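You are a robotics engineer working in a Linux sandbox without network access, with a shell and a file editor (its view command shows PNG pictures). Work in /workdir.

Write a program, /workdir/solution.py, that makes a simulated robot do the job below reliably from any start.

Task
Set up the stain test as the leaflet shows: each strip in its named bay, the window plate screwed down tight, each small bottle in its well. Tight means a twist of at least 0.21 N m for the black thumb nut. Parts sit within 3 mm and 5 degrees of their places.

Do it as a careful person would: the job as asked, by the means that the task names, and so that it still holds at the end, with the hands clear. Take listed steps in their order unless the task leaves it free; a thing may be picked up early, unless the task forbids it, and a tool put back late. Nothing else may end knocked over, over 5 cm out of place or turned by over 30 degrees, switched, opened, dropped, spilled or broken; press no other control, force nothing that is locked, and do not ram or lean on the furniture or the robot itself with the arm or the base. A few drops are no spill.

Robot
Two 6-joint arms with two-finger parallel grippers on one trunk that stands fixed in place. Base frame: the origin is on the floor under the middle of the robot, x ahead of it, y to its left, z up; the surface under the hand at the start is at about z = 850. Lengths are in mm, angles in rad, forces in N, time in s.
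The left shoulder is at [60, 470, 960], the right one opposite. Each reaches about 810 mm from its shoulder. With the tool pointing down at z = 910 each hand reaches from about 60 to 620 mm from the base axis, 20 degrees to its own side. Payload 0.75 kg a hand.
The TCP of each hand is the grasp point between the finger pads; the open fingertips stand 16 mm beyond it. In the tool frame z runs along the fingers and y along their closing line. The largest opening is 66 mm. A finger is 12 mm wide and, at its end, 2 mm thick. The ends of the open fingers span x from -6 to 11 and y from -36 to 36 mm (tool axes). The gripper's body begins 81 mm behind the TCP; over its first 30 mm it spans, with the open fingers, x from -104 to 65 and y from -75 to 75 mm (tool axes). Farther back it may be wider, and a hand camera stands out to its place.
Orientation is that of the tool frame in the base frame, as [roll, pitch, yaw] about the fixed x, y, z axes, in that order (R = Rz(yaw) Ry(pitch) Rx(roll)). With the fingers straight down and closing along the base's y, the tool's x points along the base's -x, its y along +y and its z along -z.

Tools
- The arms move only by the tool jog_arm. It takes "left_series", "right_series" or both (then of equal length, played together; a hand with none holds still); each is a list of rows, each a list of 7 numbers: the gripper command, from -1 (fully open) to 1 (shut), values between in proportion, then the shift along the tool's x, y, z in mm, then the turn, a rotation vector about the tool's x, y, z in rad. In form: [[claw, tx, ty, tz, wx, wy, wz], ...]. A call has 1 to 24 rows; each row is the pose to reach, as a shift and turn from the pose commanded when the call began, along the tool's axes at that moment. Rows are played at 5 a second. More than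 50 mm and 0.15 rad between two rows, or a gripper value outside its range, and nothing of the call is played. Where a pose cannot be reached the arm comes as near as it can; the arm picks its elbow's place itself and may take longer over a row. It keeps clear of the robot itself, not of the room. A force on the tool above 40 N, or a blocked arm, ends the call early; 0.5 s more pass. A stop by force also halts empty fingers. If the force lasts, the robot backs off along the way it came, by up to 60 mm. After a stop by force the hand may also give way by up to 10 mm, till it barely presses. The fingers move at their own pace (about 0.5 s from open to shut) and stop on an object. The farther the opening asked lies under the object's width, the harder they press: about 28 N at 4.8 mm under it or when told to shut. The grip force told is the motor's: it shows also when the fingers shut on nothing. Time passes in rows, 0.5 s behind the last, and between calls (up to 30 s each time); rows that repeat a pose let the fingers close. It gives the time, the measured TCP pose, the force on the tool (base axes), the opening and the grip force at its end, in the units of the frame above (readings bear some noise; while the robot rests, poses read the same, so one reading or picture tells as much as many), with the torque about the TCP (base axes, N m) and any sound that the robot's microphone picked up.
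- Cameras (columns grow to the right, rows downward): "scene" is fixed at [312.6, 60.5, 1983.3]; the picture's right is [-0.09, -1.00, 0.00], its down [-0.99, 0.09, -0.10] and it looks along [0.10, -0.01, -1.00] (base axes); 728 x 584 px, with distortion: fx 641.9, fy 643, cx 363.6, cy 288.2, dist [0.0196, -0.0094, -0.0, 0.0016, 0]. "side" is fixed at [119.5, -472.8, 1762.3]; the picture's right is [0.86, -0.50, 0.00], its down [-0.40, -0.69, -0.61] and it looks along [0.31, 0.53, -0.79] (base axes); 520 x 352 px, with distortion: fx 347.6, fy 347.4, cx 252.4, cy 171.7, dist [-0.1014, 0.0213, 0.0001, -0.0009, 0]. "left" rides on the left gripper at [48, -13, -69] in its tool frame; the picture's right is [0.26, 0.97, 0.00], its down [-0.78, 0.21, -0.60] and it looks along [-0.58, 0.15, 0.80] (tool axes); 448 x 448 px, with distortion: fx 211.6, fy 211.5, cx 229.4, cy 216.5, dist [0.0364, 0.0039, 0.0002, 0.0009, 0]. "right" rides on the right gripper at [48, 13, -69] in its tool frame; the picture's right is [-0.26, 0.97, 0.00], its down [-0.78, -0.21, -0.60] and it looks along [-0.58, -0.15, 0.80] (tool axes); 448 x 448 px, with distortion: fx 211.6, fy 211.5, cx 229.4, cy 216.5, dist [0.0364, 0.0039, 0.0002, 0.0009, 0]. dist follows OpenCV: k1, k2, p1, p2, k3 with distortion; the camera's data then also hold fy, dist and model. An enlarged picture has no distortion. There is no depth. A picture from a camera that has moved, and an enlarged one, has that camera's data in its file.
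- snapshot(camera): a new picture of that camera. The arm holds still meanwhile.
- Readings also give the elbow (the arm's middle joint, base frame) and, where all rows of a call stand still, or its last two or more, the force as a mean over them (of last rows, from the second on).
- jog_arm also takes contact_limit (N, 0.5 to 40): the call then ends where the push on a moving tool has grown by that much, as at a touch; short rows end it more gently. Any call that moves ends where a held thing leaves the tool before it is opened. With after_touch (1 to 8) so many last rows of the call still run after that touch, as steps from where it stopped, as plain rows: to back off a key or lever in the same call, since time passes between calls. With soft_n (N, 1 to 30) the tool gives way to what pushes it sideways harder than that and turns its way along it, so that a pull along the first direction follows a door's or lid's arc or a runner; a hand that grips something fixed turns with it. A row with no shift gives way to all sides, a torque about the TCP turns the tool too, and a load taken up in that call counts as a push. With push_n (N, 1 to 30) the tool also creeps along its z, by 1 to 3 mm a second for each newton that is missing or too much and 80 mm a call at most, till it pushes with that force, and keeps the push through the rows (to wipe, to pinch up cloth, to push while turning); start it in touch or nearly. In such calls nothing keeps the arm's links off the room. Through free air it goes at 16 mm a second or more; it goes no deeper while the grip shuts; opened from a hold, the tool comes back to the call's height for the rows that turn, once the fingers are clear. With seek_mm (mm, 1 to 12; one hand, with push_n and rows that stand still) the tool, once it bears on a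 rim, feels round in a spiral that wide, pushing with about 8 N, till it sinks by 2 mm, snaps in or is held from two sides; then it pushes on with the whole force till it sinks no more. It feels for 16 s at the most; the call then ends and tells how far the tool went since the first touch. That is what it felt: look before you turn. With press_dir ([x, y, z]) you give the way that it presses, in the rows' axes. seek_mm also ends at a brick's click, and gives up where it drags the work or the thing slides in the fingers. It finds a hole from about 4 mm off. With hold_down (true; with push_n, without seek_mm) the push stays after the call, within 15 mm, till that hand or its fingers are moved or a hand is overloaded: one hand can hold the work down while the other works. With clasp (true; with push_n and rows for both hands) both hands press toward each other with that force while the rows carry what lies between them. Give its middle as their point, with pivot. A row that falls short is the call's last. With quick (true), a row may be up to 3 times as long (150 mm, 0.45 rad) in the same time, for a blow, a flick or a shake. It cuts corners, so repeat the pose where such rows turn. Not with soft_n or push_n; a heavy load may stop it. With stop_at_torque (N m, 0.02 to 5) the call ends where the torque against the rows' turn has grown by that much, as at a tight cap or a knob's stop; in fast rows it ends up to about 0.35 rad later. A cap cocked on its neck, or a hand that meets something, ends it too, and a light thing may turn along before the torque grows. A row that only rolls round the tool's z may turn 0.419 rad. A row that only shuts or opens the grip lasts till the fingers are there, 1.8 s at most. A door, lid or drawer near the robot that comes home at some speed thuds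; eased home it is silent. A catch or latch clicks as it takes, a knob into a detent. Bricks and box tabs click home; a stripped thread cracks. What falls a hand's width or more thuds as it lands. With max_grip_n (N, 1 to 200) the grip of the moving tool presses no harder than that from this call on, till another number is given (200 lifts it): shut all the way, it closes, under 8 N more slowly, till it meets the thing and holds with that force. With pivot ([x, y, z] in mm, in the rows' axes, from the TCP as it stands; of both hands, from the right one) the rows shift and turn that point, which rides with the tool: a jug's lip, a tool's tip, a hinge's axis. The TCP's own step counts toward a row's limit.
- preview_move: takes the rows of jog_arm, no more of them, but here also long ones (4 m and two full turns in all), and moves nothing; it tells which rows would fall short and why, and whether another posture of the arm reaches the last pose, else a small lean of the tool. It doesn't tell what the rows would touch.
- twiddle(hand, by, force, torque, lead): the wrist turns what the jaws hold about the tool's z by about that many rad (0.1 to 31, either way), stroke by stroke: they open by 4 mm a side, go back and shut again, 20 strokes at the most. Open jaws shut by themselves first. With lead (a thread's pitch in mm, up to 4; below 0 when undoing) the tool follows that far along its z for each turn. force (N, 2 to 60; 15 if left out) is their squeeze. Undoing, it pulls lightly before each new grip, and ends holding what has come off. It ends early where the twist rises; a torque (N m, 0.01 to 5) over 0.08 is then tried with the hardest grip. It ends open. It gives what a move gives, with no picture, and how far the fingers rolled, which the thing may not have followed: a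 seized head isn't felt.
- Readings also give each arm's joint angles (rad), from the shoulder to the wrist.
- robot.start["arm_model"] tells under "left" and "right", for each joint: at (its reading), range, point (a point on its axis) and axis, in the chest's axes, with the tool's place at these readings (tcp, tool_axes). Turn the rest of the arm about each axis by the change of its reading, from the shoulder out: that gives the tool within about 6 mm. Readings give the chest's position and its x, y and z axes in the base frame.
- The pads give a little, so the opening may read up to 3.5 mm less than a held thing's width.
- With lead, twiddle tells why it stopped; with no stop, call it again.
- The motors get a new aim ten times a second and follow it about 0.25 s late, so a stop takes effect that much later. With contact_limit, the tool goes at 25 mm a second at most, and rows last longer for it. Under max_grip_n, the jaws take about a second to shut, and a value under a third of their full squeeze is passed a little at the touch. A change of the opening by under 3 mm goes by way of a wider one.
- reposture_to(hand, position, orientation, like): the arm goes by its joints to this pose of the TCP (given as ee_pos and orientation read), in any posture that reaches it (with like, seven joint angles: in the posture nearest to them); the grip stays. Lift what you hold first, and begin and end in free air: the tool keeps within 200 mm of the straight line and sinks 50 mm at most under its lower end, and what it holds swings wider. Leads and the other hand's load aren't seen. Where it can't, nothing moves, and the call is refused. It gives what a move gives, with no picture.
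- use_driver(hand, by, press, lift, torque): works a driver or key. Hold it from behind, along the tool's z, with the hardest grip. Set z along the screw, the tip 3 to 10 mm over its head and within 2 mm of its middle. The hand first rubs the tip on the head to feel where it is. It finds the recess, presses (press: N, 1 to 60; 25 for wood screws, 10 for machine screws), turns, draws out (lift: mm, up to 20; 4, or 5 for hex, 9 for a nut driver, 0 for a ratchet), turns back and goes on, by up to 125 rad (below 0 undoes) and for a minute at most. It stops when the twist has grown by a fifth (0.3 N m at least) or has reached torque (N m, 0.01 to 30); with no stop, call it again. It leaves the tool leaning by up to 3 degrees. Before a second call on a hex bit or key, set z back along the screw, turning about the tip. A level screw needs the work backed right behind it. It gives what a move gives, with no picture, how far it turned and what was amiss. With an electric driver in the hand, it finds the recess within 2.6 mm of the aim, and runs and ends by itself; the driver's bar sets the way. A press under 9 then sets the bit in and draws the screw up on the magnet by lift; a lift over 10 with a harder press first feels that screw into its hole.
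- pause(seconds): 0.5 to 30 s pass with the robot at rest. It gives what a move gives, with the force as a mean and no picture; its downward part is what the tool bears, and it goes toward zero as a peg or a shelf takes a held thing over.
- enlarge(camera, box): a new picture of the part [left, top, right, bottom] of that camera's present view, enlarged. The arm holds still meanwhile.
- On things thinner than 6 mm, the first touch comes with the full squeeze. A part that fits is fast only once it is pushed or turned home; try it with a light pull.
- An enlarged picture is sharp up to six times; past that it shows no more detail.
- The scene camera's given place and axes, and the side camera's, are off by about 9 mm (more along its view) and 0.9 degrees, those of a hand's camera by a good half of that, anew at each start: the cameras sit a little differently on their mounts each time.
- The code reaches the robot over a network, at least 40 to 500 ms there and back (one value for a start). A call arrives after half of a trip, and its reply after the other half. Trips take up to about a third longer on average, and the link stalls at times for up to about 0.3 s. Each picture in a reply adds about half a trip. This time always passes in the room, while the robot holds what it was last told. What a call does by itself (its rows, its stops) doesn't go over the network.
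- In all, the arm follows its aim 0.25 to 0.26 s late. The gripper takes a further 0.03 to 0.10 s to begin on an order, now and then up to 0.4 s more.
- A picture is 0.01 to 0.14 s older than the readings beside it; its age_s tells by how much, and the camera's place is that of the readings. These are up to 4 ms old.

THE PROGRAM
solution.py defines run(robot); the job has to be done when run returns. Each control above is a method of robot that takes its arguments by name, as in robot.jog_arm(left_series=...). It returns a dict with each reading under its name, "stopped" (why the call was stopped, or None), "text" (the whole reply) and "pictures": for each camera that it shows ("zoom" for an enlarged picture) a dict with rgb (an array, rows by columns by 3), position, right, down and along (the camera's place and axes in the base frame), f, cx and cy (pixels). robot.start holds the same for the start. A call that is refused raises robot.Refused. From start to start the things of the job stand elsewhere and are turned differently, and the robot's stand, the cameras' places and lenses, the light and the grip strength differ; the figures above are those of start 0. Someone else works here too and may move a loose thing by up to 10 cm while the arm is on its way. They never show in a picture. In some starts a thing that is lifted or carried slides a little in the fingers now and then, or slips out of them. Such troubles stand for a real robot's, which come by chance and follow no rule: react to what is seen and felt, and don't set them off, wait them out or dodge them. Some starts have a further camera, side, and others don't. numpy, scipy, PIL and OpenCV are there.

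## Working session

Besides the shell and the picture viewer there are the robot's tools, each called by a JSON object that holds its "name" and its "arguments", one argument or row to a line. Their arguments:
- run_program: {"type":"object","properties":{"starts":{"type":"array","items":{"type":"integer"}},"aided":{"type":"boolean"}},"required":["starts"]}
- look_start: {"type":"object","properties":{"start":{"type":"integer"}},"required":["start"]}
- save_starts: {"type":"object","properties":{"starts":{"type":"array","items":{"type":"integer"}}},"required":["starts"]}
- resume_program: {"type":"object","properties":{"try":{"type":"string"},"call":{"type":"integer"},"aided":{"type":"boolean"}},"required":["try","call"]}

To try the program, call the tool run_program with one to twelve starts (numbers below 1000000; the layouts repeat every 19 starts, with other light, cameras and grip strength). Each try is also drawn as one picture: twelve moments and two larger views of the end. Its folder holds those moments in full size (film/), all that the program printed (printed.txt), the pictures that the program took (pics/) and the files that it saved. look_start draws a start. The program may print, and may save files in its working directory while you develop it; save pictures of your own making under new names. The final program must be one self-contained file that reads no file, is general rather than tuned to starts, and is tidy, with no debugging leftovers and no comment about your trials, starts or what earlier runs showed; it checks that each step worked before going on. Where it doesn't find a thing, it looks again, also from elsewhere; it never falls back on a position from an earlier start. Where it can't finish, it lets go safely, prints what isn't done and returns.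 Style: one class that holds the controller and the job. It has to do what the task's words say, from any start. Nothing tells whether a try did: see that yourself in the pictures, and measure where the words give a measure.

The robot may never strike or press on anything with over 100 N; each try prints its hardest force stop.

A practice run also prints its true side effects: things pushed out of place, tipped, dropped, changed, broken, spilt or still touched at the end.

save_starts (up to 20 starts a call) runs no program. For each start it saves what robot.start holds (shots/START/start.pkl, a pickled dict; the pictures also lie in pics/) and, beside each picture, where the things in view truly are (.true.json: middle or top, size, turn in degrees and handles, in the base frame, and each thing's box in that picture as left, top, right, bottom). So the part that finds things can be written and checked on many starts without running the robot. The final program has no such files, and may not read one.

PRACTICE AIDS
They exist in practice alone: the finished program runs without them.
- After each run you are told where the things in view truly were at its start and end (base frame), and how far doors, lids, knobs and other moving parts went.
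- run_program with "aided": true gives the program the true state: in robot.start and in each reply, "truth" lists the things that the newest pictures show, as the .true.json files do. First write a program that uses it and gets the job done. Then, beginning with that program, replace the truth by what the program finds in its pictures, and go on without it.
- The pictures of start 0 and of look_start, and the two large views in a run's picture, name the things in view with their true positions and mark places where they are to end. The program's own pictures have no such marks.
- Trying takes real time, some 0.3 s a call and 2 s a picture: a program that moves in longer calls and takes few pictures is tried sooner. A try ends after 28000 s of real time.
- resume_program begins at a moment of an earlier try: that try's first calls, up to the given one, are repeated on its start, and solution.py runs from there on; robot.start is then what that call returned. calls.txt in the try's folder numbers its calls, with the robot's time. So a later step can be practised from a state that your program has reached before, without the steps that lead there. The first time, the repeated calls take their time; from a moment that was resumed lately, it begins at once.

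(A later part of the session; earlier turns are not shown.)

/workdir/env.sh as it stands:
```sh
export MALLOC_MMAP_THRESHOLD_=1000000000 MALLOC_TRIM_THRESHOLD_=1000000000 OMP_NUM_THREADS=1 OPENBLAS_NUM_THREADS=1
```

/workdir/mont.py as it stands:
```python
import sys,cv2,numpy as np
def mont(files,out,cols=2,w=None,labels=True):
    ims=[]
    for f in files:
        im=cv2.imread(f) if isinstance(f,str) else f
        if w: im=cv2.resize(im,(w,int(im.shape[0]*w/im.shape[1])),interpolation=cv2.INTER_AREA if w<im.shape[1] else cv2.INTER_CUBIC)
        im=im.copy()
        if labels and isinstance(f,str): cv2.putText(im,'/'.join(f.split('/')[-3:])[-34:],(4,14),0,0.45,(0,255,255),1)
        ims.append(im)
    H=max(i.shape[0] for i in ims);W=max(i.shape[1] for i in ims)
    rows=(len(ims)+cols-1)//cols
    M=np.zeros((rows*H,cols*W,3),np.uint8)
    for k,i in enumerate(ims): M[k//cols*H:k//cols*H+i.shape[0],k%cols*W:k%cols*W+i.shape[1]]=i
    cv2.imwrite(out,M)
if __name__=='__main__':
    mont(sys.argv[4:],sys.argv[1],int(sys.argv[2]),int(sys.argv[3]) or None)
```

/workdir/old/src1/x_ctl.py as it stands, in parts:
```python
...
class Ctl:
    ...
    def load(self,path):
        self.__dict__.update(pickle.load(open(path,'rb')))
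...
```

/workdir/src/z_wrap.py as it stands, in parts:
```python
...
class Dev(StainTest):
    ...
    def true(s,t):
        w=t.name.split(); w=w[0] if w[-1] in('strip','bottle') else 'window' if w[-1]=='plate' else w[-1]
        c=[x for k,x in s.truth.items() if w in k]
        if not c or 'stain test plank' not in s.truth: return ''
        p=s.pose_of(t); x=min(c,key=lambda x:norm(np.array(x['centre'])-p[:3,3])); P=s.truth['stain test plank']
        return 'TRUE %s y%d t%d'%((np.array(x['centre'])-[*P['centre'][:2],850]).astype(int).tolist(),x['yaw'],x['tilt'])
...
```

```bash
cd /workdir; for s in 19 20 26 32; do echo == $s; grep -E 'Trying|Giving|Not done|set up|Traceback|leant|TRACK|INSPECT|DROP|SEAT' runs/026_start$s/log.txt | cut -c1-170 | head -60; done
```

```text
== 19
#46 t101  DROP mustard bottle [ 470.7 -178.2 1001.9] 1
Trying again: the mustard bottle has slipped out of the fingers.
#57 t122  TRACK mustard bottle
#61 t133  TRACKED mustard bottle False None
Trying again: the plank is not where it was.
#69 t149  TRACK mustard bottle
#79 t177  INSPECT mustard bottle 6 at [ 483.6 -299.7  872.2] -> (array([ 473.3, -276.1,  849.4]), 0, 0) sh0.87 1.0s
#79 t177  TRACKED mustard bottle False TRUE [-55, -276, 70] y32 t0
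Trying again: the mustard bottle is not where it was.
#91 t201  TRACK mustard bottle
#99 t221  INSPECT mustard bottle 7 at [ 452. -201.  850.] -> (array([ 459.6, -214.9,  849. ]), 0, 1) sh0.83 1.6s
#99 t221  TRACKED mustard bottle False TRUE [-55, -276, 70] y32 t0
#130 t274  SEAT 1 mustard bottle True [ 1.4  0.8 -2.2  0.4 -0.8 -0. ] sh0.79 n53 0.70 0.37 0.26 0.39 0.09 0.33 0.79 TRUE [19, -186, 111] y93 t0
#149 t310  DROP plastic strip [537.8 244.7 965.8] 1
Trying again: the plastic strip has slipped out of the fingers.
#160 t331  TRACK plastic strip
#168 t354  INSPECT plastic strip 9 at [472.5 252.  900. ] -> (array([537.1, 245.3, 906. ]), -11, 0) sh0.35 1.4s
#168 t354  TRACKED plastic strip False TRUE [26, 183, 69] y-102 t0
#197 t401  SEAT 1 plastic strip True [-0.3 -0.3  1.4  0.4 -0.3 -0.1] sh0.95 n53 0.88 0.74 0.84 0.83 0.86 0.88 0.95 TRUE [0, 75, 53] y-90 t0
#232 t466  SEAT 1 pine strip True [ 0.  -0.8 -0.9  0.1 -0.5 -0.2] sh1.00 n65 1.00 0.52 0.79 0.78 0.67 0.96 1.00 TRUE [1, -1, 53] y90 t0
#281 t556  DROP composite strip [362.9  48.7 952.5] 6
Trying again: the composite strip has slipped out of the fingers.
#292 t578  TRACK composite strip
#300 t599  INSPECT composite strip 9 at [333.4 120.3 900. ] -> (array([324.4, 121.5, 858.8]), 108, 69) sh0.71 4.7s
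#300 t599  TRACKED composite strip False TRUE [-148, -14, 34] y-12 t0
Trying again: the composite strip is not where it was.
#315 t630  TRACK composite strip
#323 t651  INSPECT composite strip 8 at [361.5  75.  900. ] -> (array([356. ,  51.6, 891.2]), 77, 133) sh0.71 5.2s
#323 t651  TRACKED composite strip False TRUE [-148, -14, 34] y-12 t0
Trying again: the fingers did not close on the composite strip.
#347 t707  TRACK composite strip
#355 t730  INSPECT composite strip 13 at [356.  48. 850.] -> (array([354.3,  51.1, 871.3]), 66, 0) sh0.66 1.6s
#355 t730  TRACKED composite strip False TRUE [-157, -11, 34] y-24 t0
Trying again: the right arm was stopped: stopped in row 5 (right hand): the force on the tool passed its limit at 40 N (the readings are from after the stop); the command
Trying again: the right arm was stopped: stopped in row 5 (right hand): the force on the tool passed its limit at 40 N (the readings are from after the stop); the command
#417 t828  SEAT 1 composite strip True [-0.3 -0.1  0.4  0.1 -0.1  0.2] sh1.00 n54 1.00 0.80 0.87 0.63 0.58 0.58 1.00 TRUE [0, -75, 53] y-90 t0
#433 t857  DROP window plate [370.3  70.3 938.5] 1
Trying again: the window plate has slipped out of the fingers.
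#444 t878  TRACK window plate
#452 t900  INSPECT window plate 3 at [374.  69. 850.] -> (array([368.8,  70.7, 862.9]), 93, 0) sh0.25 0.7s
#452 t900  TRACKED window plate False TRUE [-145, 8, 18] y-87 t0
#488 t965  SEAT 1 window plate True [-0.8  1.  -0.5  0.1 -0.1 -0. ] sh0.98 n248 0.98 0.38 0.58 0.58 0.67 0.63 0.53 0.72 0.66 0.75 0.86 0.98 TRUE [-1, 1, 70] y-90 t0
#508 t1004  DROP thumb nut [ 451.8 -100.2  951.4] 3
Trying again: the thumb nut has slipped out of the fingers.
#519 t1025  TRACK thumb nut
#527 t1046  INSPECT thumb nut 56 at [ 450.  -129.   865.2] -> (array([ 451.4, -101.2,  889.3]), 137, 0) sh0.00 1.8s
#527 t1046  TRACKED thumb nut False TRUE [-64, -164, 110] y155 t2
#558 t1094  SEAT 1 thumb nut True [ 0.3  0.  -0.4 -0.   0.2 -0.4] sh1.00 n31 1.00 0.50 0.54 0.83 0.69 0.50 1.00 TRUE [0, -125, 90] y126 t0
#578 t1134  DROP thumb nut [430.4 -29.9 972.4] 1
Trying again: the thumb nut has slipped out of the fingers.
#589 t1155  TRACK thumb nut
#597 t1177  INSPECT thumb nut 48 at [428.1 -25.4 865.2] -> (array([423.8, -31.1, 866.7]), -123, 180) sh0.39 4.0s
#597 t1177  TRACKED thumb nut False TRUE [-91, -94, 9] y-136 t180
#657 t1306  SEAT 1 thumb nut True [ 1.4 -0.1 -0.7 -0.1  0.3  3. ] sh0.88 n33 0.85 0.49 0.63 0.51 0.59 0.39 0.88 TRUE [-1, 125, 90] y-179 t0
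#673 t1339  DROP ketchup bottle [ 449.6 -129.   942.1] 12
Trying again: the ketchup bottle has slipped out of the fingers.
#684 t1360  TRACK ketchup bottle
#692 t1380  INSPECT ketchup bottle 4 at [ 324.4 -126.   872.2] -> (array([ 427.3, -129.9,  870.9]), -179, 90) sh0.82 1.4s
#692 t1380  TRACKED ketchup bottle False TRUE [-158, -193, 22] y-90 t90
Trying again: the ketchup bottle has slipped out of the fingers.
== 20
#64 t101  SEAT 1 mustard bottle True [-0.2  1.8 -1.3  0.6  0.8 -0. ] sh0.66 n44 0.63 0.35 0.29 0.24 0.13 0.24 0.66 TRUE [21, -185, 111] y168 t0
#80 t126  DROP plastic strip [519.7 114.8 973.6] 2
Trying again: the plastic strip has slipped out of the fingers.
#91 t144  TRACK plastic strip
#99 t164  INSPECT plastic strip 9 at [511.5 114.  900. ] -> None sh0.55 4.7s
#107 t184  INSPECT plastic strip 4 at [494.8  88.5 948.7] -> None sh0.36 4.8s
#115 t204  INSPECT plastic strip 14 at [599.4  93.7 900. ] -> (array([553.3, 126.3, 890. ]), -18, 91) sh0.40 4.7s
#115 t204  TRACKED plastic strip False TRUE [74, 178, 54] y91 t36
#116 t204  TRACK plastic strip
#141 t267  INSPECT plastic strip 1 at [611. 213. 850.] -> None sh0.14 3.3s
#149 t286  INSPECT plastic strip 1 at [531.3 121.8 905. ] -> None sh0.46 3.7s
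#159 t311  TRACKED plastic strip False None
Trying again: the plastic strip is not to be seen.
#161 t312  TRACK plastic strip
#186 t366  INSPECT plastic strip 1 at [611. 210. 850.] -> None sh0.38 3.4s
#194 t385  INSPECT plastic strip 1 at [532.7 120.8 904. ] -> None sh0.58 3.9s
#204 t410  TRACKED plastic strip False None
Trying again: the plastic strip is not to be seen.
#206 t412  TRACK plastic strip
#231 t467  INSPECT plastic strip 1 at [611. 210. 850.] -> None sh0.14 3.6s
#239 t486  INSPECT plastic strip 1 at [531.3 119.6 904.6] -> (array([539.2, 106.2, 905.2]), 96, 31) sh0.48 3.9s
#239 t486  TRACKED plastic strip False TRUE [74, 178, 54] y91 t36
Trying again: the plastic strip is not where it was.
#254 t514  TRACK plastic strip
#262 t532  INSPECT plastic strip 17 at [540.6 114.3 900. ] -> (array([539.7, 128.2, 905.9]), -71, 33) sh0.56 5.6s
#262 t532  TRACKED plastic strip False TRUE [74, 178, 53] y91 t36
Trying again: the plastic strip is not where it was.
#275 t558  TRACK plastic strip
#283 t576  INSPECT plastic strip 17 at [540.6 114.3 900. ] -> (array([539.8, 128.2, 905.8]), -70, 33) sh0.27 5.5s
#283 t576  TRACKED plastic strip False TRUE [74, 178, 53] y91 t36
Trying again: the plastic strip is not where it was.
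#293 t598  TRACK plastic strip
#301 t616  INSPECT plastic strip 11 at [540.6 114.3 900. ] -> (array([539.8, 128.2, 905.8]), -71, 33) sh0.41 4.9s
#301 t616  TRACKED plastic strip False TRUE [74, 178, 53] y91 t36
Trying again: the plastic strip is not where it was.
#314 t641  TRACK plastic strip
#322 t659  INSPECT plastic strip 11 at [540.6 114.3 900. ] -> (array([554.9, 127.2, 891.1]), -179, 37) sh0.88 3.8s
#322 t659  TRACKED plastic strip False TRUE [74, 178, 53] y91 t36
Giving up: the left arm can't reach that far.
Not done: the plastic strip is not in its place.
Not done: the pine strip is not in its place.
Not done: the composite strip is not in its place.
Not done: the window plate is not in its place.
Not done: a thumb nut is not on its stud.
Not done: a thumb nut is not on its stud.
Not done: the ketchup bottle is not in its place.
#433 t821  SEAT 1 pine strip True [-0.4 -0.5 -0.5 -0.3 -0.7 -0.1] sh0.98 n80 0.96 0.42 0.71 0.79 0.87 0.57 0.98 TRUE [0, 0, 53] y-90 t0
#496 t907  SEAT 1 composite strip True [ 0.2 -0.7  5.2 -0.9  0.6  0.1] sh0.96 n81 1.00 0.95 0.81 0.79 0.76 0.63 0.96 TRUE [1, -75, 53] y90 t0
#522 t936  DROP window plate [402.3 -36.8 975.3] 1
Trying again: the window plate has slipped out of the fingers.
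#533 t953  TRACK window plate
#541 t972  INSPECT window plate 5 at [392. -42. 850.] -> (array([389.5, -42.6, 849.1]), 90, 4) sh0.81 2.7s
#541 t972  TRACKED window plate False TRUE [-99, 7, 4] y-90 t0
Trying again: the window plate does not sit in its place.
Trying again: the right arm was stopped: stopped in row 2 (right hand): the force on the tool passed its limit at 47 N (the readings are from after the stop); the command
Trying again: the right arm was stopped: stopped in row 2 (right hand): the force on the tool passed its limit at 46 N (the readings are from after the stop); the command
Trying again: the right arm was stopped: stopped in row 2 (right hand): the force on the tool passed its limit at 43 N (the readings are from after the stop); the command
Trying again: the right arm was stopped: stopped in row 2 (right hand): the force on the tool passed its limit at 47 N (the readings are from after the stop); the command
Trying again: the right arm was stopped: stopped in row 2 (right hand): the force on the tool passed its limit at 49 N (the readings are from after the stop); the command
Giving up: the right arm was stopped: stopped in row 2 (right hand): the force on the tool passed its limit at 42 N (the readings are from after the stop); the commanded 
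== 26
#50 t94  DROP mustard bottle [ 544.6 -200.   987.4] 1
Trying again: the mustard bottle has slipped out of the fingers.
#61 t111  TRACK mustard bottle
#69 t130  INSPECT mustard bottle 3 at [ 483.9 -317.4  872.2] -> (array([ 544. , -232.6,  870.8]), -126, 90) sh0.77 1.3s
#69 t130  TRACKED mustard bottle False TRUE [-31, -331, 22] y-36 t90
#69 t130  TRACK thumb nut
#77 t150  INSPECT thumb nut 32 at [ 563.1 -241.4  865.2] -> None sh0.66 4.0s
#85 t169  INSPECT thumb nut 67 at [ 522.4 -206.8  882.8] -> None sh0.77 8.1s
#94 t195  INSPECT thumb nut 15 at [ 558.9 -238.5  953.5] -> None sh0.58 4.7s
#103 t217  INSPECT thumb nut 41 at [ 468.  -333.   865.2] -> None sh0.88 5.8s
#120 t251  INSPECT thumb nut 4 at [ 299. -561.  868.] -> None sh0.15 3.9s
#129 t272  INSPECT thumb nut 40 at [ 599.1 -133.6  865.2] -> (array([ 647.1, -114.2,  891.2]), 148, 135) sh0.71 4.7s
#129 t272  TRACKED thumb nut False TRUE [-75, -349, 9] y5 t0
#183 t338  SEAT 1 mustard bottle True [ 0.6  0.6 -1.1 -0.5  0.   0. ] sh0.89 n74 0.89 0.41 0.25 0.29 0.03 0.18 0.89 TRUE [20, -185, 111] y139 t0
#219 t386  SEAT 1 plastic strip True [ 4.6  1.1  2.7  1.6 -0.5 -0.1] sh0.83 n48 0.92 0.62 0.77 0.78 0.77 0.87 0.83 TRUE [1, 76, 53] y-90 t0
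#255 t429  DROP pine strip [492.2 140.8 993.6] 13
Trying again: the pine strip has slipped out of the fingers.
#266 t448  TRACK pine strip
#274 t467  INSPECT pine strip 6 at [392. 297. 850.] -> (array([392.3, 297.1, 849.3]), -78, 0) sh0.98 0.8s
#274 t467  TRACKED pine strip False TRUE [-136, 255, 12] y11 t180
#309 t515  SEAT 1 pine strip True [-0.6 -0.1 -0.1 -0.1 -0.9  0. ] sh0.99 n80 0.96 0.52 0.73 0.67 0.59 0.83 0.99 TRUE [0, 0, 53] y90 t180
#331 t552  DROP composite strip [368.8  68.6 924.3] 0
Trying again: the composite strip has slipped out of the fingers.
#342 t569  TRACK composite strip
#350 t587  INSPECT composite strip 14 at [368.  72. 850.] -> (array([368.9,  69. , 871.2]), 96, 0) sh0.18 1.9s
#350 t587  TRACKED composite strip False TRUE [-162, 27, 34] y-174 t0
Trying again: the right arm was stopped: stopped in row 5 (right hand): the force on the tool passed its limit at 40 N (the readings are from after the stop); the command
Trying again: the right arm was stopped: stopped in row 6 (right hand): the force on the tool passed its limit at 40 N (the readings are from after the stop); the command
#404 t661  SEAT 1 composite strip True [-0.7  0.1  0.6 -0.2 -0.1  0.2] sh0.99 n85 0.99 0.55 0.85 0.74 0.82 0.65 0.99 TRUE [1, -75, 53] y90 t0
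#450 t725  SEAT 1 window plate True [-0.8  0.6 -0.2  0.2  0.1  0.2] sh0.95 n182 0.94 0.38 0.58 0.36 0.54 0.57 0.45 0.68 0.53 0.54 0.75 0.95 TRUE [0, 1, 70] y-90 t0
#470 t774  DROP ketchup bottle [ 545.2 -238.5  913.3] 0
Trying again: the ketchup bottle has slipped out of the fingers.
#481 t792  TRACK ketchup bottle
#489 t810  INSPECT ketchup bottle 3 at [ 435.7 -281.9  872.2] -> (array([ 528.3, -247.7,  870.6]), -154, 90) sh0.83 1.1s
#489 t810  TRACKED ketchup bottle False TRUE [-69, -321, 22] y115 t90
Trying again: the thumb nut does not sit in its place.
Trying again: the thumb nut does not sit in its place.
Trying again: the thumb nut does not sit in its place.
Trying again: the thumb nut does not sit in its place.
Trying again: the thumb nut does not sit in its place.
Trying again: the thumb nut does not sit in its place.
Giving up: the thumb nut does not sit in its place.
Not done: a thumb nut is not on its stud.
Not done: a thumb nut is not on its stud.
Not done: the ketchup bottle is not in its place.
#678 t1084  SEAT 1 ketchup bottle True [ 1.1 -0.2 -1.7  0.5  0.3 -0. ] sh0.78 n50 0.75 0.34 0.23 0.26 0.21 0.17 0.78 TRUE [21, 185, 111] y98 t0
The stain test is set up.
== 32
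#61 t102  SEAT 1 mustard bottle True [ 2.7 -1.4 -0.9 -0.9 -1.5  0.1] sh0.78 n47 0.64 0.39 0.25 0.14 0.12 0.37 0.78 TRUE [20, -185, 111] y37 t0
#82 t132  DROP plastic strip [566.3 358.2 931.6] 1
Trying again: the plastic strip has slipped out of the fingers.
#94 t151  TRACK plastic strip
#103 t173  INSPECT plastic strip 8 at [566. 357. 850.] -> (array([567.2, 360.4, 849.2]), 43, 0) sh0.90 0.9s
#103 t173  TRACKED plastic strip False TRUE [98, 323, 12] y-48 t0
Trying again: the plastic strip is not where it was.
#118 t196  TRACK plastic strip
#127 t218  INSPECT plastic strip 9 at [626. 300. 850.] -> (array([630.9, 304.3, 849.8]), 43, 1) sh0.30 1.1s
#127 t218  TRACKED plastic strip False TRUE [161, 267, 12] y-48 t0
#156 t258  SEAT 1 plastic strip True [-0.1 -0.2  0.2 -0.2 -0.1 -0. ] sh0.99 n56 0.98 0.72 0.84 0.83 0.77 0.65 0.99 TRUE [0, 75, 53] y-90 t0
#175 t288  DROP pine strip [481.9 114.1 954.1] 1
Trying again: the pine strip has slipped out of the fingers.
#186 t306  TRACK pine strip
#194 t327  INSPECT pine strip 8 at [491. 117. 850.] -> (array([537.1, 119.1, 873.8]), 12, 90) sh0.93 1.7s
#194 t327  TRACKED pine strip False TRUE [13, 78, 78] y-86 t0
Trying again: the pine strip is not where it was.
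#205 t350  TRACK pine strip
#213 t369  INSPECT pine strip 11 at [501.5  89.6 900. ] -> (array([484. , 113.9, 914.4]), 5, 1) sh0.96 2.6s
#213 t369  TRACKED pine strip False TRUE [13, 78, 78] y-86 t0
#213 t369  TRACK plastic strip
#221 t388  INSPECT plastic strip 2 at [421.5 116.1 875. ] -> None sh0.63 3.5s
#229 t406  INSPECT plastic strip 4 at [394.5 105.7 912.3] -> None sh0.57 4.1s
#247 t443  INSPECT plastic strip 1 at [ 233. -690.  850.] -> None sh0.03 4.2s
#255 t463  INSPECT plastic strip 1 at [470.7 110.7 890. ] -> (array([469.9, 110.6, 893.4]), 0, 4) sh0.46 0.9s
#255 t463  TRACKED plastic strip False TRUE [0, 75, 53] y-90 t0
#285 t500  SEAT 1 pine strip True [-0.2 -0.3 -0.5 -0.2 -0.8 -0.2] sh0.99 n76 0.97 0.37 0.73 0.58 0.57 0.87 0.99 TRUE [0, 0, 53] y-90 t0
#317 t543  SEAT 1 plastic strip True [ 0.1 -0.2  2.3  0.1 -0.7  0.4] sh0.87 n49 0.95 0.69 0.81 0.74 0.67 0.67 0.87 TRUE [1, 75, 53] y-90 t0
#335 t571  DROP composite strip [448.3  33.6 952. ] 4
Trying again: the composite strip has slipped out of the fingers.
#346 t588  TRACK composite strip
#354 t609  INSPECT composite strip 12 at [485.  39. 850.] -> None sh0.53 4.8s
#362 t628  INSPECT composite strip 14 at [461.7  36.1 915. ] -> (array([441.4,  33.6, 914.6]), 9, 0) sh0.27 1.7s
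#362 t628  TRACKED composite strip False TRUE [-29, -2, 78] y-81 t0
#399 t674  SEAT 1 composite strip True [-1.1  0.   1.3 -0.6  0.5  0.4] sh0.98 n79 0.93 0.48 0.84 0.76 0.87 0.77 0.98 TRUE [1, -74, 53] y-90 t0
#415 t700  DROP window plate [470.6  39.4 974. ] 0
Trying again: the window plate has slipped out of the fingers.
#426 t718  TRACK window plate
#429 t726  TRACKED window plate False None
Trying again: the plank is not where it was.
#436 t737  TRACK window plate
#439 t745  TRACKED window plate False None
Trying again: the plank is not where it was.
#446 t756  TRACK window plate
#449 t765  TRACKED window plate False None
Trying again: the plank is not where it was.
#456 t776  TRACK window plate
#459 t785  TRACKED window plate False None
Trying again: the plank is not where it was.
#466 t796  TRACK window plate
#469 t805  TRACKED window plate False None
Trying again: the plank is not where it was.
#476 t816  TRACK window plate
#479 t826  TRACKED window plate False None
Trying again: the plank is not where it was.
#486 t837  TRACK window plate
#489 t845  TRACKED window plate False None
Giving up: the plank is not where it was.
Not done: the window plate is not in its place.
Not done: a thumb nut is not on its stud.
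```

```bash
cd /workdir; for d in runs/02[2345]_start*; do grep -nE 'slipped out' $d/log.txt | while IFS=: read n rest; do echo "== $d:$n $rest"; head -$n $d/log.txt | grep -E 'grip 0' | tail -1 | cut -c1-60; sed -n "$((n-3)),$((n-1))p" $d/log.txt | cut -c1-150; tail -n +$n $d/log.txt | grep -E 'TRACKED' | head -1 | cut -c1-120; done; done
```

```text
== runs/025_start12:106 Trying again: the composite strip has slipped out of the fingers.
#136 t240  grip 0 49.4 24.8
#134 t237  settle 1 [ 0.1  0.4  0.   0.1 -0.1  0. ] bias [  0 -20  -3  -3   1   2]
#135 t237  see composi [ 0.2  0.1 -0.3  0.   0.1 -0. ] sh1.00 n95 
#136 t240  grip 0 49.4 24.8
#154 t277  TRACKED composite strip False TRUE [-141, 292, 12] y-75 t0
== runs/025_start14:130 Trying again: the window plate has slipped out of the fingers.
#167 t282  grip 0 49.4 33.4
#165 t280  settle 1 [-1.  -0.3 -1.4  0.2  0.3 -0.1] bias [  0 -23  -1   9  -6  -6]
#166 t280  see window  [-0.3  0.1 -0.4  0.2  0.   0. ] sh0.92 n185 
#167 t282  grip 0 49.4 33.4
#184 t318  TRACKED window plate False TRUE [-127, 10, 18] y-90 t0
== runs/025_start16:37 Trying again: the plastic strip has slipped out of the fingers.
#42 t78  grip 0 50.7 23.0
#40 t75  settle 2 [ 1.  -0.3  1.8  0.2 -0.3 -0.1] bias [ -1 -36   3   3  -3  -1]
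#41 t75  see plastic [-0.8  0.2 -0.5  0.3 -0.1 -0.2] sh0.87 n93 
#42 t78  grip 0 50.7 23.0
#61 t117  TRACKED plastic strip False TRUE [143, 320, 12] y-14 t0
== runs/025_start17:65 Trying again: the pine strip has slipped out of the fingers.
#77 t131  grip 0 49.1 33.1
#80 t134  load [-5.1 -0.7  3.  -0.7  7.1 -0. ] sh0.26 n19 
#80 t134  PLAN pine strip left n1 c8.5 lean 40 off -13 to [512.9  -7.3 890. ] 0.0s
#81 t138  swing left 3 miss [-646  478 -831  130  578 -366]
#99 t173  TRACKED pine strip False TRUE [66, 415, 12] y94 t0
== runs/025_start6:80 Trying again: the pine strip has slipped out of the fingers.
#104 t159  grip 0 49.2 33.0
#100 t157  settle 3 [ 0.5  0.3  4.1  0.4 -0.3 -0.1] bias [  1 -34  -1   1  -6   2]
#103 t158  see pine st [-0.5  0.2 -0.2  0.1  0.   0.1] sh0.86 n84 
#104 t159  grip 0 49.2 33.0
#121 t191  TRACKED pine strip False TRUE [-185, 142, 12] y-179 t0
== runs/025_start8:137 Trying again: the composite strip has slipped out of the fingers.
#176 t260  grip 0 49.4 22.1
#176 t260  grip 0 49.4 22.1
#179 t263  load [-0.   0.2 -0.9 -1.9  0.2  0.1] sh0.94 n87 
#179 t263  PLAN composite strip right n1 c0.7 lean 12 off -14 to [463.3 -93.6 890. ] 0.1s
#248 t402  TRACKED composite strip False Nonegrep: runs/024_start6/log.txt: No such file or directory
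```

```bash
cd /workdir; ls runs | tr '\n' ' '; echo; for d in runs/02[2345]_start*; do echo "$d $(grep -c Trying $d/log.txt 2>/dev/null) $(grep -i -E 'slip|slid' $d/log.txt 2>/dev/null | cut -c1-140 | head -4 | tr '\n' '|')"; done; sed -n 128,175p runs/025_start8/log.txt | cut -c1-170
```

```text
002_start9 003_start8 004_start0 004_start17 004_start8 004_start9 005_start0 005_start17 005_start9 006_start12 006_start8 007_start3 007_start8 008_start12 008_start8 009_start0 009_start12 009_start8 010_start0 010_start8 011_start12 012_start12 013_start12 014_start12 015_start0 016_start13 017_start13 018_start13 019_start13 020_start13 021_start13 022_start1 022_start15 022_start9 023_start0 023_start1 023_start10 023_start11 023_start15 023_start2 023_start3 023_start4 023_start5 023_start6 023_start7 023_start8 024_start6 025_start0 025_start10 025_start12 025_start14 025_start15 025_start16 025_start17 025_start18 025_start5 025_start6 025_start8 025_start9 026_start19 026_start20 026_start22 026_start23 026_start24 026_start26 026_start30 026_start32 030_start100 030_start101 030_start102 030_start103 030_start104 030_start105 030_start106 030_start107 030_start108 030_start109 030_start110 030_start111 
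runs/022_start1 0 
runs/022_start15 6 
runs/022_start9 1 
runs/023_start0 11 
runs/023_start1 5 
runs/023_start10 8 
runs/023_start11 1 
runs/023_start15 9 
runs/023_start2 3 
runs/023_start3 0 
runs/023_start4 0 
runs/023_start5 2 
runs/023_start6 11 
runs/023_start7 4 
runs/023_start8 7 
runs/024_start6  
runs/025_start0 1 
runs/025_start10 2 
runs/025_start12 2 Trying again: the composite strip has slipped out of the fingers.|
runs/025_start14 1 Trying again: the window plate has slipped out of the fingers.|
runs/025_start15 0 
runs/025_start16 1 Trying again: the plastic strip has slipped out of the fingers.|
runs/025_start17 1 Trying again: the pine strip has slipped out of the fingers.|
runs/025_start18 1 
runs/025_start5 1 
runs/025_start6 2 Trying again: the pine strip has slipped out of the fingers.|
runs/025_start8 2 Trying again: the composite strip has slipped out of the fingers.|
runs/025_start9 0 
#167 t247  PLAN composite strip right n1 c2.3 lean 10 off -14 to [463.3 -93.6 890. ] 0.5s
#169 t254  swing right 1 miss [ 0 -7 -2  2 -3  2]
#170 t254  see composi [ 2.7  2.4  0.1  0.1 -0.1  0.1] sh0.95 n100 
#173 t257  settle 3 [ 0.2  0.5  5.   0.4 -0.2 -0.1] bias [  0 -27  -3   0  -3   0]
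#174 t259  settle 1 [-0.3 -0.2 -1.1 -0.1  0.2  0.1] bias [  0 -26  -3   2  -2  -2]
#175 t259  see composi [-0.7 -0.   0.1  0.3  0.1  0.3] sh0.91 n91 
#176 t260  grip 0 49.4 22.1
#179 t263  load [-0.   0.2 -0.9 -1.9  0.2  0.1] sh0.94 n87 
#179 t263  PLAN composite strip right n1 c0.7 lean 12 off -14 to [463.3 -93.6 890. ] 0.1s
Trying again: the composite strip has slipped out of the fingers.
#182 t268  grip 12.0 12.1 0.0
#186 t276  swing right 1 miss [ 1 25 13 -4 -1 -1]
#187 t276  TRACK composite strip
#187 t276  STATE track
#189 t283  swing left 1 miss [  0  12 -11   0  -5  -1]
#190 t283  see plank [-0.  -2.   0.6 -0.  -0.  -0.2] sh0.93 n366 
#192 t288  swing left 1 miss [ 0 11 -2  0 -2  8]
#193 t288  see plank [-0.2 -0.5  1.3 -0.3 -0.  -0.1] sh0.97 n197 
#195 t292  swing left 1 miss [-2 27  0  2  2 -3]
#195 t292  INSPECT composite strip 14 at [297.5  65.6 900. ] -> None sh0.35 5.5s
#197 t302  swing right 1 miss [ 4  2  4  0 -5 -2]
#205 t308  see plank [ 1.5  0.5  1.1  0.1 -0.3  0.1] sh0.99 n132 
#207 t312  swing right 1 miss [-1  2  0  2 -2 -1]
#208 t312  see plank [ 1.8  0.6  1.1  0.1 -0.1 -0. ] sh0.96 n401 
#210 t318  swing right 1 miss [ 9 21 15 -2  0  0]
#210 t318  INSPECT composite strip 10 at [277.6 -23.3 900. ] -> None sh0.55 4.0s
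#211 t318  search plank (array([464.7,   8.1, 844.1]), 0, 0) sh0.83
#213 t328  swing left 1 miss [ -3  15 -14   0   3  -1]
#216 t334  swing left 1 miss [ 3 36  1 -1 -5 -3]
#220 t344  swing left 1 miss [  0  -1   1   5 -10  -1]
#221 t344  see plank [0. 0. 0. 0. 0. 0.] sh0.00 n0 FAIL
#223 t346  swing left 1 miss [ -2  -2   6   2 -13  -4]
#224 t346  see plank [0. 0. 0. 0. 0. 0.] sh0.00 n0 FAIL
#226 t352  swing left 1 miss [-2 30 -3 -4  3 -2]
#226 t352  INSPECT composite strip 2 at [777.5 221.6 900. ] -> None sh0.21 2.6s
#228 t361  swing left 1 miss [ 2  7 -7 -2 -3  1]
#231 t367  swing left 1 miss [ -2  -4   7  -3 -13   4]
#232 t367  see plank [0. 0. 0. 0. 0. 0.] sh0.00 n0 FAIL
#234 t369  swing left 1 miss [ -2   3 -11   5   5  -2]
#235 t369  see plank [0. 0. 0. 0. 0. 0.] sh0.00 n0 FAIL
#237 t376  swing left 1 miss [-8 32 -2  0 -1 -3]
#237 t376  INSPECT composite strip 2 at [777.5 221.6 900. ] -> None sh0.06 3.1s
#239 t383  swing right 1 miss [-3  5 -1  4  1 -5]
#242 t388  swing right 1 miss [-4 31  4  2  2 -8]
#245 t394  swing right 1 miss [ 2  1  9  0 -7  0]
#248 t402  swing right 1 miss [10 23 12 -2 -3  5]
#248 t402  TRACKED composite strip False None
Trying again: the composite strip is not to be seen.
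```

```bash
cd /workdir; sed -n 176,200p runs/025_start8/log.txt | cut -c1-170; grep -h Trying runs/02[23]_start*/log.txt | cut -c1-90 | sort | uniq -c | sort -rn; grep  Trying runs/025_start*/log.txt | cut -c1-140
```

```text
#250 t404  TRACK composite strip
#250 t404  STATE track
#252 t411  swing left 1 miss [  2   5 -11  -2   0   2]
#253 t411  see plank [ 0.  -0.7 -0.4  0.1  0.1 -0.1] sh0.93 n362 
#255 t416  swing left 1 miss [ 0 11  2  0 -3  4]
#256 t416  see plank [-0.1 -0.6  1.7 -0.3 -0.1 -0.1] sh0.98 n181 
#258 t420  swing left 1 miss [-2 33 -6  2  5 -4]
#258 t420  INSPECT composite strip 14 at [294.5  62.6 900. ] -> (array([307.4,  19.6, 870.2]), 98, 0) sh0.95 5.7s
#258 t420  MISFIT composi 192.9 -19.6 TRUE [-158, 37, 34] y9 t0
#258 t420  TRACKED composite strip False TRUE [-158, 37, 34] y9 t0
#258 t420  STATE survey
#258 t420  PLAN composite strip right n1 c2.5 lean 10 off -14 to [463.5 -93.7 890. ] 0.5s
#260 t432  swing right 1 miss [ 0 -2  5  1 -7 -3]
#261 t432  see composi [ 0.2 -0.1  1.   0.1 -0.   0.6] sh0.96 n87 
#262 t433  settle 1 [-0.2 -1.2 -1.3  0.1  0.1  0.3] bias [ -1 -27  -7   0   0  -2]
#263 t435  settle 1 [-1.2 -0.6 -1.5  0.2  0.2  0.2] bias [ -1 -29   1   4  -7  -6]
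#264 t435  see composi [-0.5 -0.2  0.5  0.2  0.  -0.2] sh0.91 n85 
#265 t436  grip 0 49.6 21.9
#268 t439  load [-0.1  0.4 -0.1 -0.1  0.   0.1] sh0.94 n84 
#268 t439  PLAN composite strip right n1 c0.7 lean 10 off -14 to [463.5 -93.7 890. ] 0.1s
#270 t446  swing right 2 miss [ 3  4 -5 -9  3  6]
#271 t446  load [ 13.2  -0.3 -19.7   0.3  17.7   0.1] sh0.45 n40 
#272 t448  settle 1 [ 1.3 -0.7 -0.6 -0.6 -0.3 -0.2] bias [  1 -31  -7  -5   0   3]
#273 t448  see plank [ 0.5  0.9  1.3  0.3  0.1 -0.2] sh0.77 n145 
#273 t448  load [-1.9  0.2 14.4 -0.   2.   0. ] sh0.58 n41 
     14 Trying again: no arm can carry the window plate.
      8 Trying again: the plank is not where it was.
      6 Trying again: the left arm did not get where it was sent.
      6 Trying again: the composite strip is not where it was.
      5 Trying again: the right arm did not get where it was sent.
      5 Trying again: the ketchup bottle is not where it was.
      3 Trying again: the thumb nut has gone from between the fingers.
      3 Trying again: the right arm was stopped: stopped in row 9 (right hand): the force on the t
      3 Trying again: the left arm was stopped: stopped in row 5 (left hand): the held thing left 
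      2 Trying again: the left arm was stopped: stopped in row 5 (left hand): the force on the too
      2 Trying again: the fingers did not close on the thumb nut.
      1 Trying again: the thumb nut does not go into its place.
      1 Trying again: the right arm was stopped: stopped in row 5 (right hand): the held thing lef
      1 Trying again: the right arm was stopped: stopped in row 5 (right hand): the force on the t
      1 Trying again: the right arm was stopped: stopped in row 3 (right hand): the force on the t
      1 Trying again: the right arm was stopped: stopped in row 2 (right hand): the force on the t
      1 Trying again: the right arm was stopped: stopped in row 1 (right hand): the force on the t
      1 Trying again: the plastic strip has gone from between the fingers.
      1 Trying again: the left arm was stopped: stopped in row 9 (left hand): the held thing left 
      1 Trying again: the left arm was stopped: stopped in row 5 (left hand): the arm was blocked 
      1 Trying again: the left arm can't reach that far.
      1 Trying again: the ketchup bottle does not go into its place.
runs/025_start0/log.txt:Trying again: the right arm was stopped: stopped in row 9 (right hand): the force on the tool passed its limit at 40
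runs/025_start10/log.txt:Trying again: the plastic strip is not where it was.
runs/025_start10/log.txt:Trying again: the window plate does not go into its place.
runs/025_start12/log.txt:Trying again: the plastic strip is not where it was.
runs/025_start12/log.txt:Trying again: the composite strip has slipped out of the fingers.
runs/025_start14/log.txt:Trying again: the window plate has slipped out of the fingers.
runs/025_start16/log.txt:Trying again: the plastic strip has slipped out of the fingers.
runs/025_start17/log.txt:Trying again: the pine strip has slipped out of the fingers.
runs/025_start18/log.txt:Trying again: no arm can carry the thumb nut.
runs/025_start5/log.txt:Trying again: the left arm was stopped: stopped in row 4 (left hand): the force on the tool passed its limit at 40 N
runs/025_start6/log.txt:Trying again: the pine strip has slipped out of the fingers.
runs/025_start6/log.txt:Trying again: the thumb nut is not where it was.
runs/025_start8/log.txt:Trying again: the composite strip has slipped out of the fingers.
runs/025_start8/log.txt:Trying again: the composite strip is not to be seen.
```

```bash
cd /workdir; for s in 23 30; do echo == $s; grep -E 'Trying|Giving|Not done|set up|Traceback|leant|TRACK|INSPECT|DROP|SEAT' runs/026_start$s/log.txt | cut -c1-150 | head -48; done; grep -E 'Trying|Giving|Not done|set up|Traceback|leant|TRACK|INSPECT|DROP|SEAT' runs/026_start19/log.txt | cut -c1-170 | tail -n +60
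```

```text
== 23
#61 t102  SEAT 1 mustard bottle True [ 1.9  0.5 -2.3 -0.  -0.8 -0. ] sh0.76 n48 0.65 0.41 0.22 0.20 0.11 0.30 0.76 TRUE [19, -186, 111] y-109 t0
#80 t130  DROP plastic strip [503.6 128.3 972.6] 3
Trying again: the plastic strip has slipped out of the fingers.
#91 t147  TRACK plastic strip
#99 t166  INSPECT plastic strip 7 at [554. 213. 850.] -> (array([555.5, 210.6, 849.3]), -1, 0) sh0.44 0.9s
#99 t166  TRACKED plastic strip False TRUE [94, 259, 12] y89 t0
#130 t208  SEAT 1 plastic strip True [ 0.3  0.2  2.5  1.3 -0.4 -0.1] sh0.90 n55 0.91 0.60 0.71 0.88 0.89 0.87 0.90 TRUE [1, 74, 53] y90 t0
#175 t273  DROP pine strip [365.4 -11.8 952.3] 4
Trying again: the pine strip has slipped out of the fingers.
#186 t290  TRACK pine strip
#194 t309  INSPECT pine strip 9 at [311.  27. 850.] -> (array([298.7,  57.3, 853.9]), 99, 47) sh0.84 4.0s
#194 t309  TRACKED pine strip False TRUE [-98, 40, 25] y-179 t36
Trying again: no arm can carry the window plate.
#219 t398  DROP window plate [314.6  14.9 915.7] 0
Trying again: the window plate has slipped out of the fingers.
#230 t416  TRACK window plate
#238 t435  INSPECT window plate 3 at [314.  18. 850.] -> (array([313.4,  17.6, 862.9]), -82, 0) sh0.94 0.8s
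#238 t435  TRACKED window plate False TRUE [-161, 66, 18] y-82 t0
Trying again: the pine strip does not sit in its place.
Trying again: the pine strip does not sit in its place.
Trying again: the pine strip does not sit in its place.
Trying again: the pine strip does not sit in its place.
Giving up: the pine strip does not sit in its place.
Not done: the pine strip is not in its place.
Not done: the composite strip is not in its place.
Not done: the window plate is not in its place.
Not done: a thumb nut is not on its stud.
Not done: a thumb nut is not on its stud.
Not done: the ketchup bottle is not in its place.
Trying again: the composite strip is not where it was.
#323 t754  TRACK composite strip
#331 t772  INSPECT composite strip 5 at [299. 336. 850.] -> (array([299.5, 336.6, 849. ]), 132, 0) sh0.56 0.7s
#331 t772  TRACKED composite strip False TRUE [-173, 384, 12] y-138 t0
#373 t836  DROP composite strip [ 430.9 -127.2  939.9] 4
Trying again: the composite strip has slipped out of the fingers.
#384 t853  TRACK composite strip
#392 t870  INSPECT composite strip 13 at [ 397.5 -122.1  875. ] -> None sh0.44 4.9s
#401 t893  INSPECT composite strip 6 at [ 473.6 -111.7  875. ] -> (array([ 464.6, -114.5,  871.5]), 21, 93) sh0.76 3.8s
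#401 t893  TRACKED composite strip False TRUE [-53, -65, 59] y-70 t0
Trying again: no arm can carry the pine strip.
#403 t909  TRACK composite strip
#414 t942  INSPECT composite strip 3 at [ 766.5 -416.1  875. ] -> None sh0.36 3.5s
#422 t959  INSPECT composite strip 3 at [763.5 209.1 875. ] -> (array([783.7, 205.7, 848.2]), 78, 22) sh0.38 2.8s
#422 t959  TRACKED composite strip False TRUE [-53, -65, 59] y-70 t0
#423 t959  TRACK composite strip
#440 t998  INSPECT composite strip 3 at [ 766.5 -416.1  875. ] -> None sh0.15 3.3s
#448 t1014  INSPECT composite strip 3 at [763.5 206.1 875. ] -> (array([789.4, 203.5, 845.7]), 94, 21) sh0.42 2.2s
#448 t1014  TRACKED composite strip False TRUE [-53, -65, 59] y-70 t0
== 30
#46 t82  DROP mustard bottle [ 401.  -324.5  927.1] 0
Trying again: the mustard bottle has slipped out of the fingers.
#57 t101  TRACK mustard bottle
#65 t120  INSPECT mustard bottle 4 at [ 398. -324.  850.] -> (array([ 400.7, -324.7,  849.2]), 0, 0) sh0.82 1.3s
#65 t120  TRACKED mustard bottle False TRUE [-53, -309, 70] y-25 t0
#93 t157  SEAT 1 mustard bottle True [ 0.9 -0.4 -2.1 -0.3 -0.3  0. ] sh0.81 n49 0.71 0.39 0.22 0.42 0.13 0.18 0.81 TRUE [20, -186, 111] y-25 t0
#128 t206  SEAT 1 plastic strip True [-0.2 -0.3  0.7  0.  -0.2 -0.1] sh1.00 n55 0.99 0.68 0.85 0.87 0.85 0.84 1.00 TRUE [1, 75, 53] y-90 t0
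Trying again: the pine strip has slipped out of the fingers.
#150 t244  TRACK pine strip
#159 t265  INSPECT pine strip 6 at [410. 405. 850.] -> (array([410.1, 405.9, 849. ]), -37, 0) sh0.84 1.1s
#159 t265  TRACKED pine strip False TRUE [-40, 421, 12] y-127 t0
#173 t290  DROP pine strip [451.3  35.6 971.2] 3
Trying again: the pine strip has slipped out of the fingers.
#184 t308  TRACK pine strip
#192 t328  INSPECT pine strip 12 at [459.5 -18.4 900. ] -> (array([473.5,   5. , 875. ]), 13, 90) sh0.85 2.0s
#192 t328  TRACKED pine strip False TRUE [10, -28, 59] y-77 t180
#193 t328  TRACK pine strip
#209 t361  INSPECT pine strip 4 at [ 754.5 -699.   900. ] -> None sh0.20 3.7s
#219 t387  INSPECT pine strip 6 at [ 751.5 -408.   900. ] -> None sh0.28 3.7s
#229 t414  INSPECT pine strip 2 at [ 754.5 -474.   900. ] -> None sh0.23 3.7s
#238 t435  INSPECT pine strip 2 at [643.5 425.1 875. ] -> None sh0.06 3.6s
#256 t472  INSPECT pine strip 4 at [ 759.5 -720.4  900. ] -> None sh0.37 3.9s
#273 t506  INSPECT pine strip 2 at [ 750.9 -487.3  900. ] -> None sh0.14 3.9s
#287 t537  INSPECT pine strip 5 at [ 754.5 -533.1  875. ] -> (array([ 776.4, -550.5,  850.9]), 101, 19) sh1.00 3.8s
#287 t537  TRACKED pine strip False TRUE [10, -28, 59] y-77 t180
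#288 t537  TRACK pine strip
#298 t568  INSPECT pine strip 2 at [ 754.5 -699.   900. ] -> None sh0.27 3.1s
#308 t593  INSPECT pine strip 4 at [ 751.5 -408.   900. ] -> None sh0.41 4.4s
#320 t623  INSPECT pine strip 4 at [ 754.5 -453.   900. ] -> None sh0.26 3.9s
#329 t644  INSPECT pine strip 2 at [643.5 422.1 875. ] -> None sh0.04 3.9s
#346 t676  INSPECT pine strip 4 at [ 759.5 -720.4  900. ] -> None sh0.38 4.3s
#363 t710  INSPECT pine strip 4 at [ 750.9 -487.3  900. ] -> None sh0.38 3.5s
#373 t738  INSPECT pine strip 4 at [ 754.5 -533.1  875. ] -> (array([ 784.7, -547.5,  846.5]), 94, 19) sh0.81 1.6s
#373 t738  TRACKED pine strip False TRUE [10, -28, 59] y-77 t180
#374 t738  TRACK pine strip
#384 t766  INSPECT pine strip 2 at [ 754.5 -699.   900. ] -> None sh0.23 3.1s
#394 t792  INSPECT pine strip 6 at [ 751.5 -408.   900. ] -> None sh0.31 4.4s
#408 t822  INSPECT pine strip 2 at [ 754.5 -477.   900. ] -> None sh0.18 3.6s
#417 t843  INSPECT pine strip 2 at [643.5 422.1 875. ] -> None sh0.01 3.7s
#428 t871  INSPECT pine strip 4 at [ 759.5 -720.4  900. ] -> None sh0.40 3.0s
#444 t902  INSPECT pine strip 4 at [ 750.9 -487.3  900. ] -> None sh0.44 3.4s
#454 t929  INSPECT pine strip 4 at [ 754.5 -533.1  875. ] -> (array([ 777. , -558.1,  853.1]), 46, 22) sh0.73 3.6s
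#454 t929  TRACKED pine strip False TRUE [10, -28, 59] y-77 t180
#455 t929  TRACK pine strip
#465 t960  INSPECT pine strip 2 at [ 754.5 -699.   900. ] -> None sh0.20 2.9s
#479 t988  INSPECT pine strip 4 at [ 751.5 -408.   900. ] -> None sh0.45 3.9s
#493 t1018  INSPECT pine strip 4 at [ 754.5 -453.   900. ] -> None sh0.23 3.9s
#502 t1039  INSPECT pine strip 2 at [643.5 422.1 875. ] -> None sh0.10 3.8s
Trying again: the ketchup bottle has slipped out of the fingers.
#712 t1421  TRACK ketchup bottle
#720 t1440  INSPECT ketchup bottle 3 at [383.2 -92.1 872.2] -> (array([386. , -93.1, 871.2]), 151, 90) sh0.84 1.2s
#720 t1440  TRACKED ketchup bottle False TRUE [-189, -122, 22] y-120 t90
Trying again: the ketchup bottle has slipped out of the fingers.
#736 t1473  TRACK ketchup bottle
#744 t1493  INSPECT ketchup bottle 6 at [398.2 -65.1 872.2] -> (array([398.6, -65.6, 871.1]), 151, 90) sh0.85 1.5s
#744 t1493  TRACKED ketchup bottle False TRUE [-177, -95, 22] y-120 t90
#772 t1542  SEAT 1 ketchup bottle True [ 1.2 -0.4 -1.   0.3 -0.5  0. ] sh0.90 n25 0.89 0.25 0.22 0.08 0.16 0.15 0.90 TRUE [18, 184, 111] y177 t0
The stain test is set up.
```

```bash
cd /workdir; python - <<'E'
import json,pickle,glob
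T=json.load(open('shots/100/pics/000_scene.true.json'))
print(T.keys()); 
for t in T['things'][:12:3]: print(t)
import numpy as np
s=pickle.load(open(sorted(glob.glob('runs/026_start20/s*.pkl'))[3],'rb')); print(s.keys())
E
ls runs/026_start20/*.pkl | head -30 | tr '\n' ' '; ls runs/026_start20/pics | head -12; du -sh runs; df -h . | tail -1
```

```text
dict_keys(['time_s', 'things'])
{'name': 'plastic test strip', 'centre': [515.0, 270.0, 862.0], 'size': [50.0, 100.0, 25.0], 'yaw': 121.0, 'tilt': 0, 'foot_top_z': [850.0, 875.0], 'box': [192, 203, 222, 255]}
{'name': 'window plate', 'centre': [294.0, -126.0, 868.0], 'size': [284.0, 50.0, 8.0], 'yaw': -84.0, 'tilt': 0, 'foot_top_z': [864.0, 872.0], 'box': [249, 380, 406, 457]}
{'name': 'black thumb nut', 'centre': [627.0, -490.0, 859.0], 'size': [32.0, 30.0, 18.0], 'yaw': -94.0, 'tilt': 0, 'foot_top_z': [850.0, 868.0], 'box': [574, 346, 594, 364]}
{'name': 'stain test plank', 'centre': [460.0, -60.0, 894.0], 'size': [440.0, 140.0, 88.0], 'yaw': -90.0, 'tilt': 0, 'foot_top_z': [850.0, 938.0], 'box': [218, 242, 461, 416]}
dict_keys(['arms', 'plank', 'rest', 'plate', 'nuts', 'strips', 'bottles', 'loose', 'bench', 'bare', 'last_sight', 'camera_fixes', 'screwed_down', 'random', 'rng', 'todo', 'armed', 'given_up', 'n'])
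runs/026_start20/s007.pkl runs/026_start20/s034.pkl runs/026_start20/s067.pkl runs/026_start20/s068.pkl runs/026_start20/s091.pkl runs/026_start20/s115.pkl runs/026_start20/s116.pkl runs/026_start20/s161.pkl runs/026_start20/s206.pkl runs/026_start20/s239.pkl runs/026_start20/s254.pkl runs/026_start20/s262.pkl runs/026_start20/s275.pkl runs/026_start20/s283.pkl runs/026_start20/s293.pkl runs/026_start20/s301.pkl runs/026_start20/s314.pkl runs/026_start20/s322.pkl runs/026_start20/s375.pkl runs/026_start20/s402.pkl runs/026_start20/s436.pkl runs/026_start20/s437.pkl runs/026_start20/s466.pkl runs/026_start20/s499.pkl runs/026_start20/s500.pkl runs/026_start20/s533.pkl runs/026_start20/s541.pkl runs/026_start20/s569.pkl runs/026_start20/s570.pkl runs/026_start20/s571.pkl 000_left.json
000_left.png
000_right.json
000_right.png
000_scene.json
000_scene.png
000_side.json
000_side.png
009_scene.json
009_scene.png
015_left.json
015_left.png
9.1G	runs
/dev/vda        252G   11G   71G  14% /
```

```bash
cd /workdir; . ./env.sh; rm -f v/a.png; python mont.py v/a.png 4 325 runs/026_start20/d099_inspect.jpg runs/026_start20/d262_inspect.jpg runs/026_start23/d194_inspect.jpg runs/026_start23/d401_inspect.jpg runs/026_start30/d192_inspect.jpg runs/026_start32/d194_inspect.jpg runs/026_start19/d300_inspect.jpg runs/026_start19/d323_inspect.jpg runs/026_start26/d077_inspect.jpg runs/026_start26/d129_inspect.jpg runs/026_start20/d541_inspect.jpg runs/026_start32/d429*.jpg
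```

```text
(no output)
```

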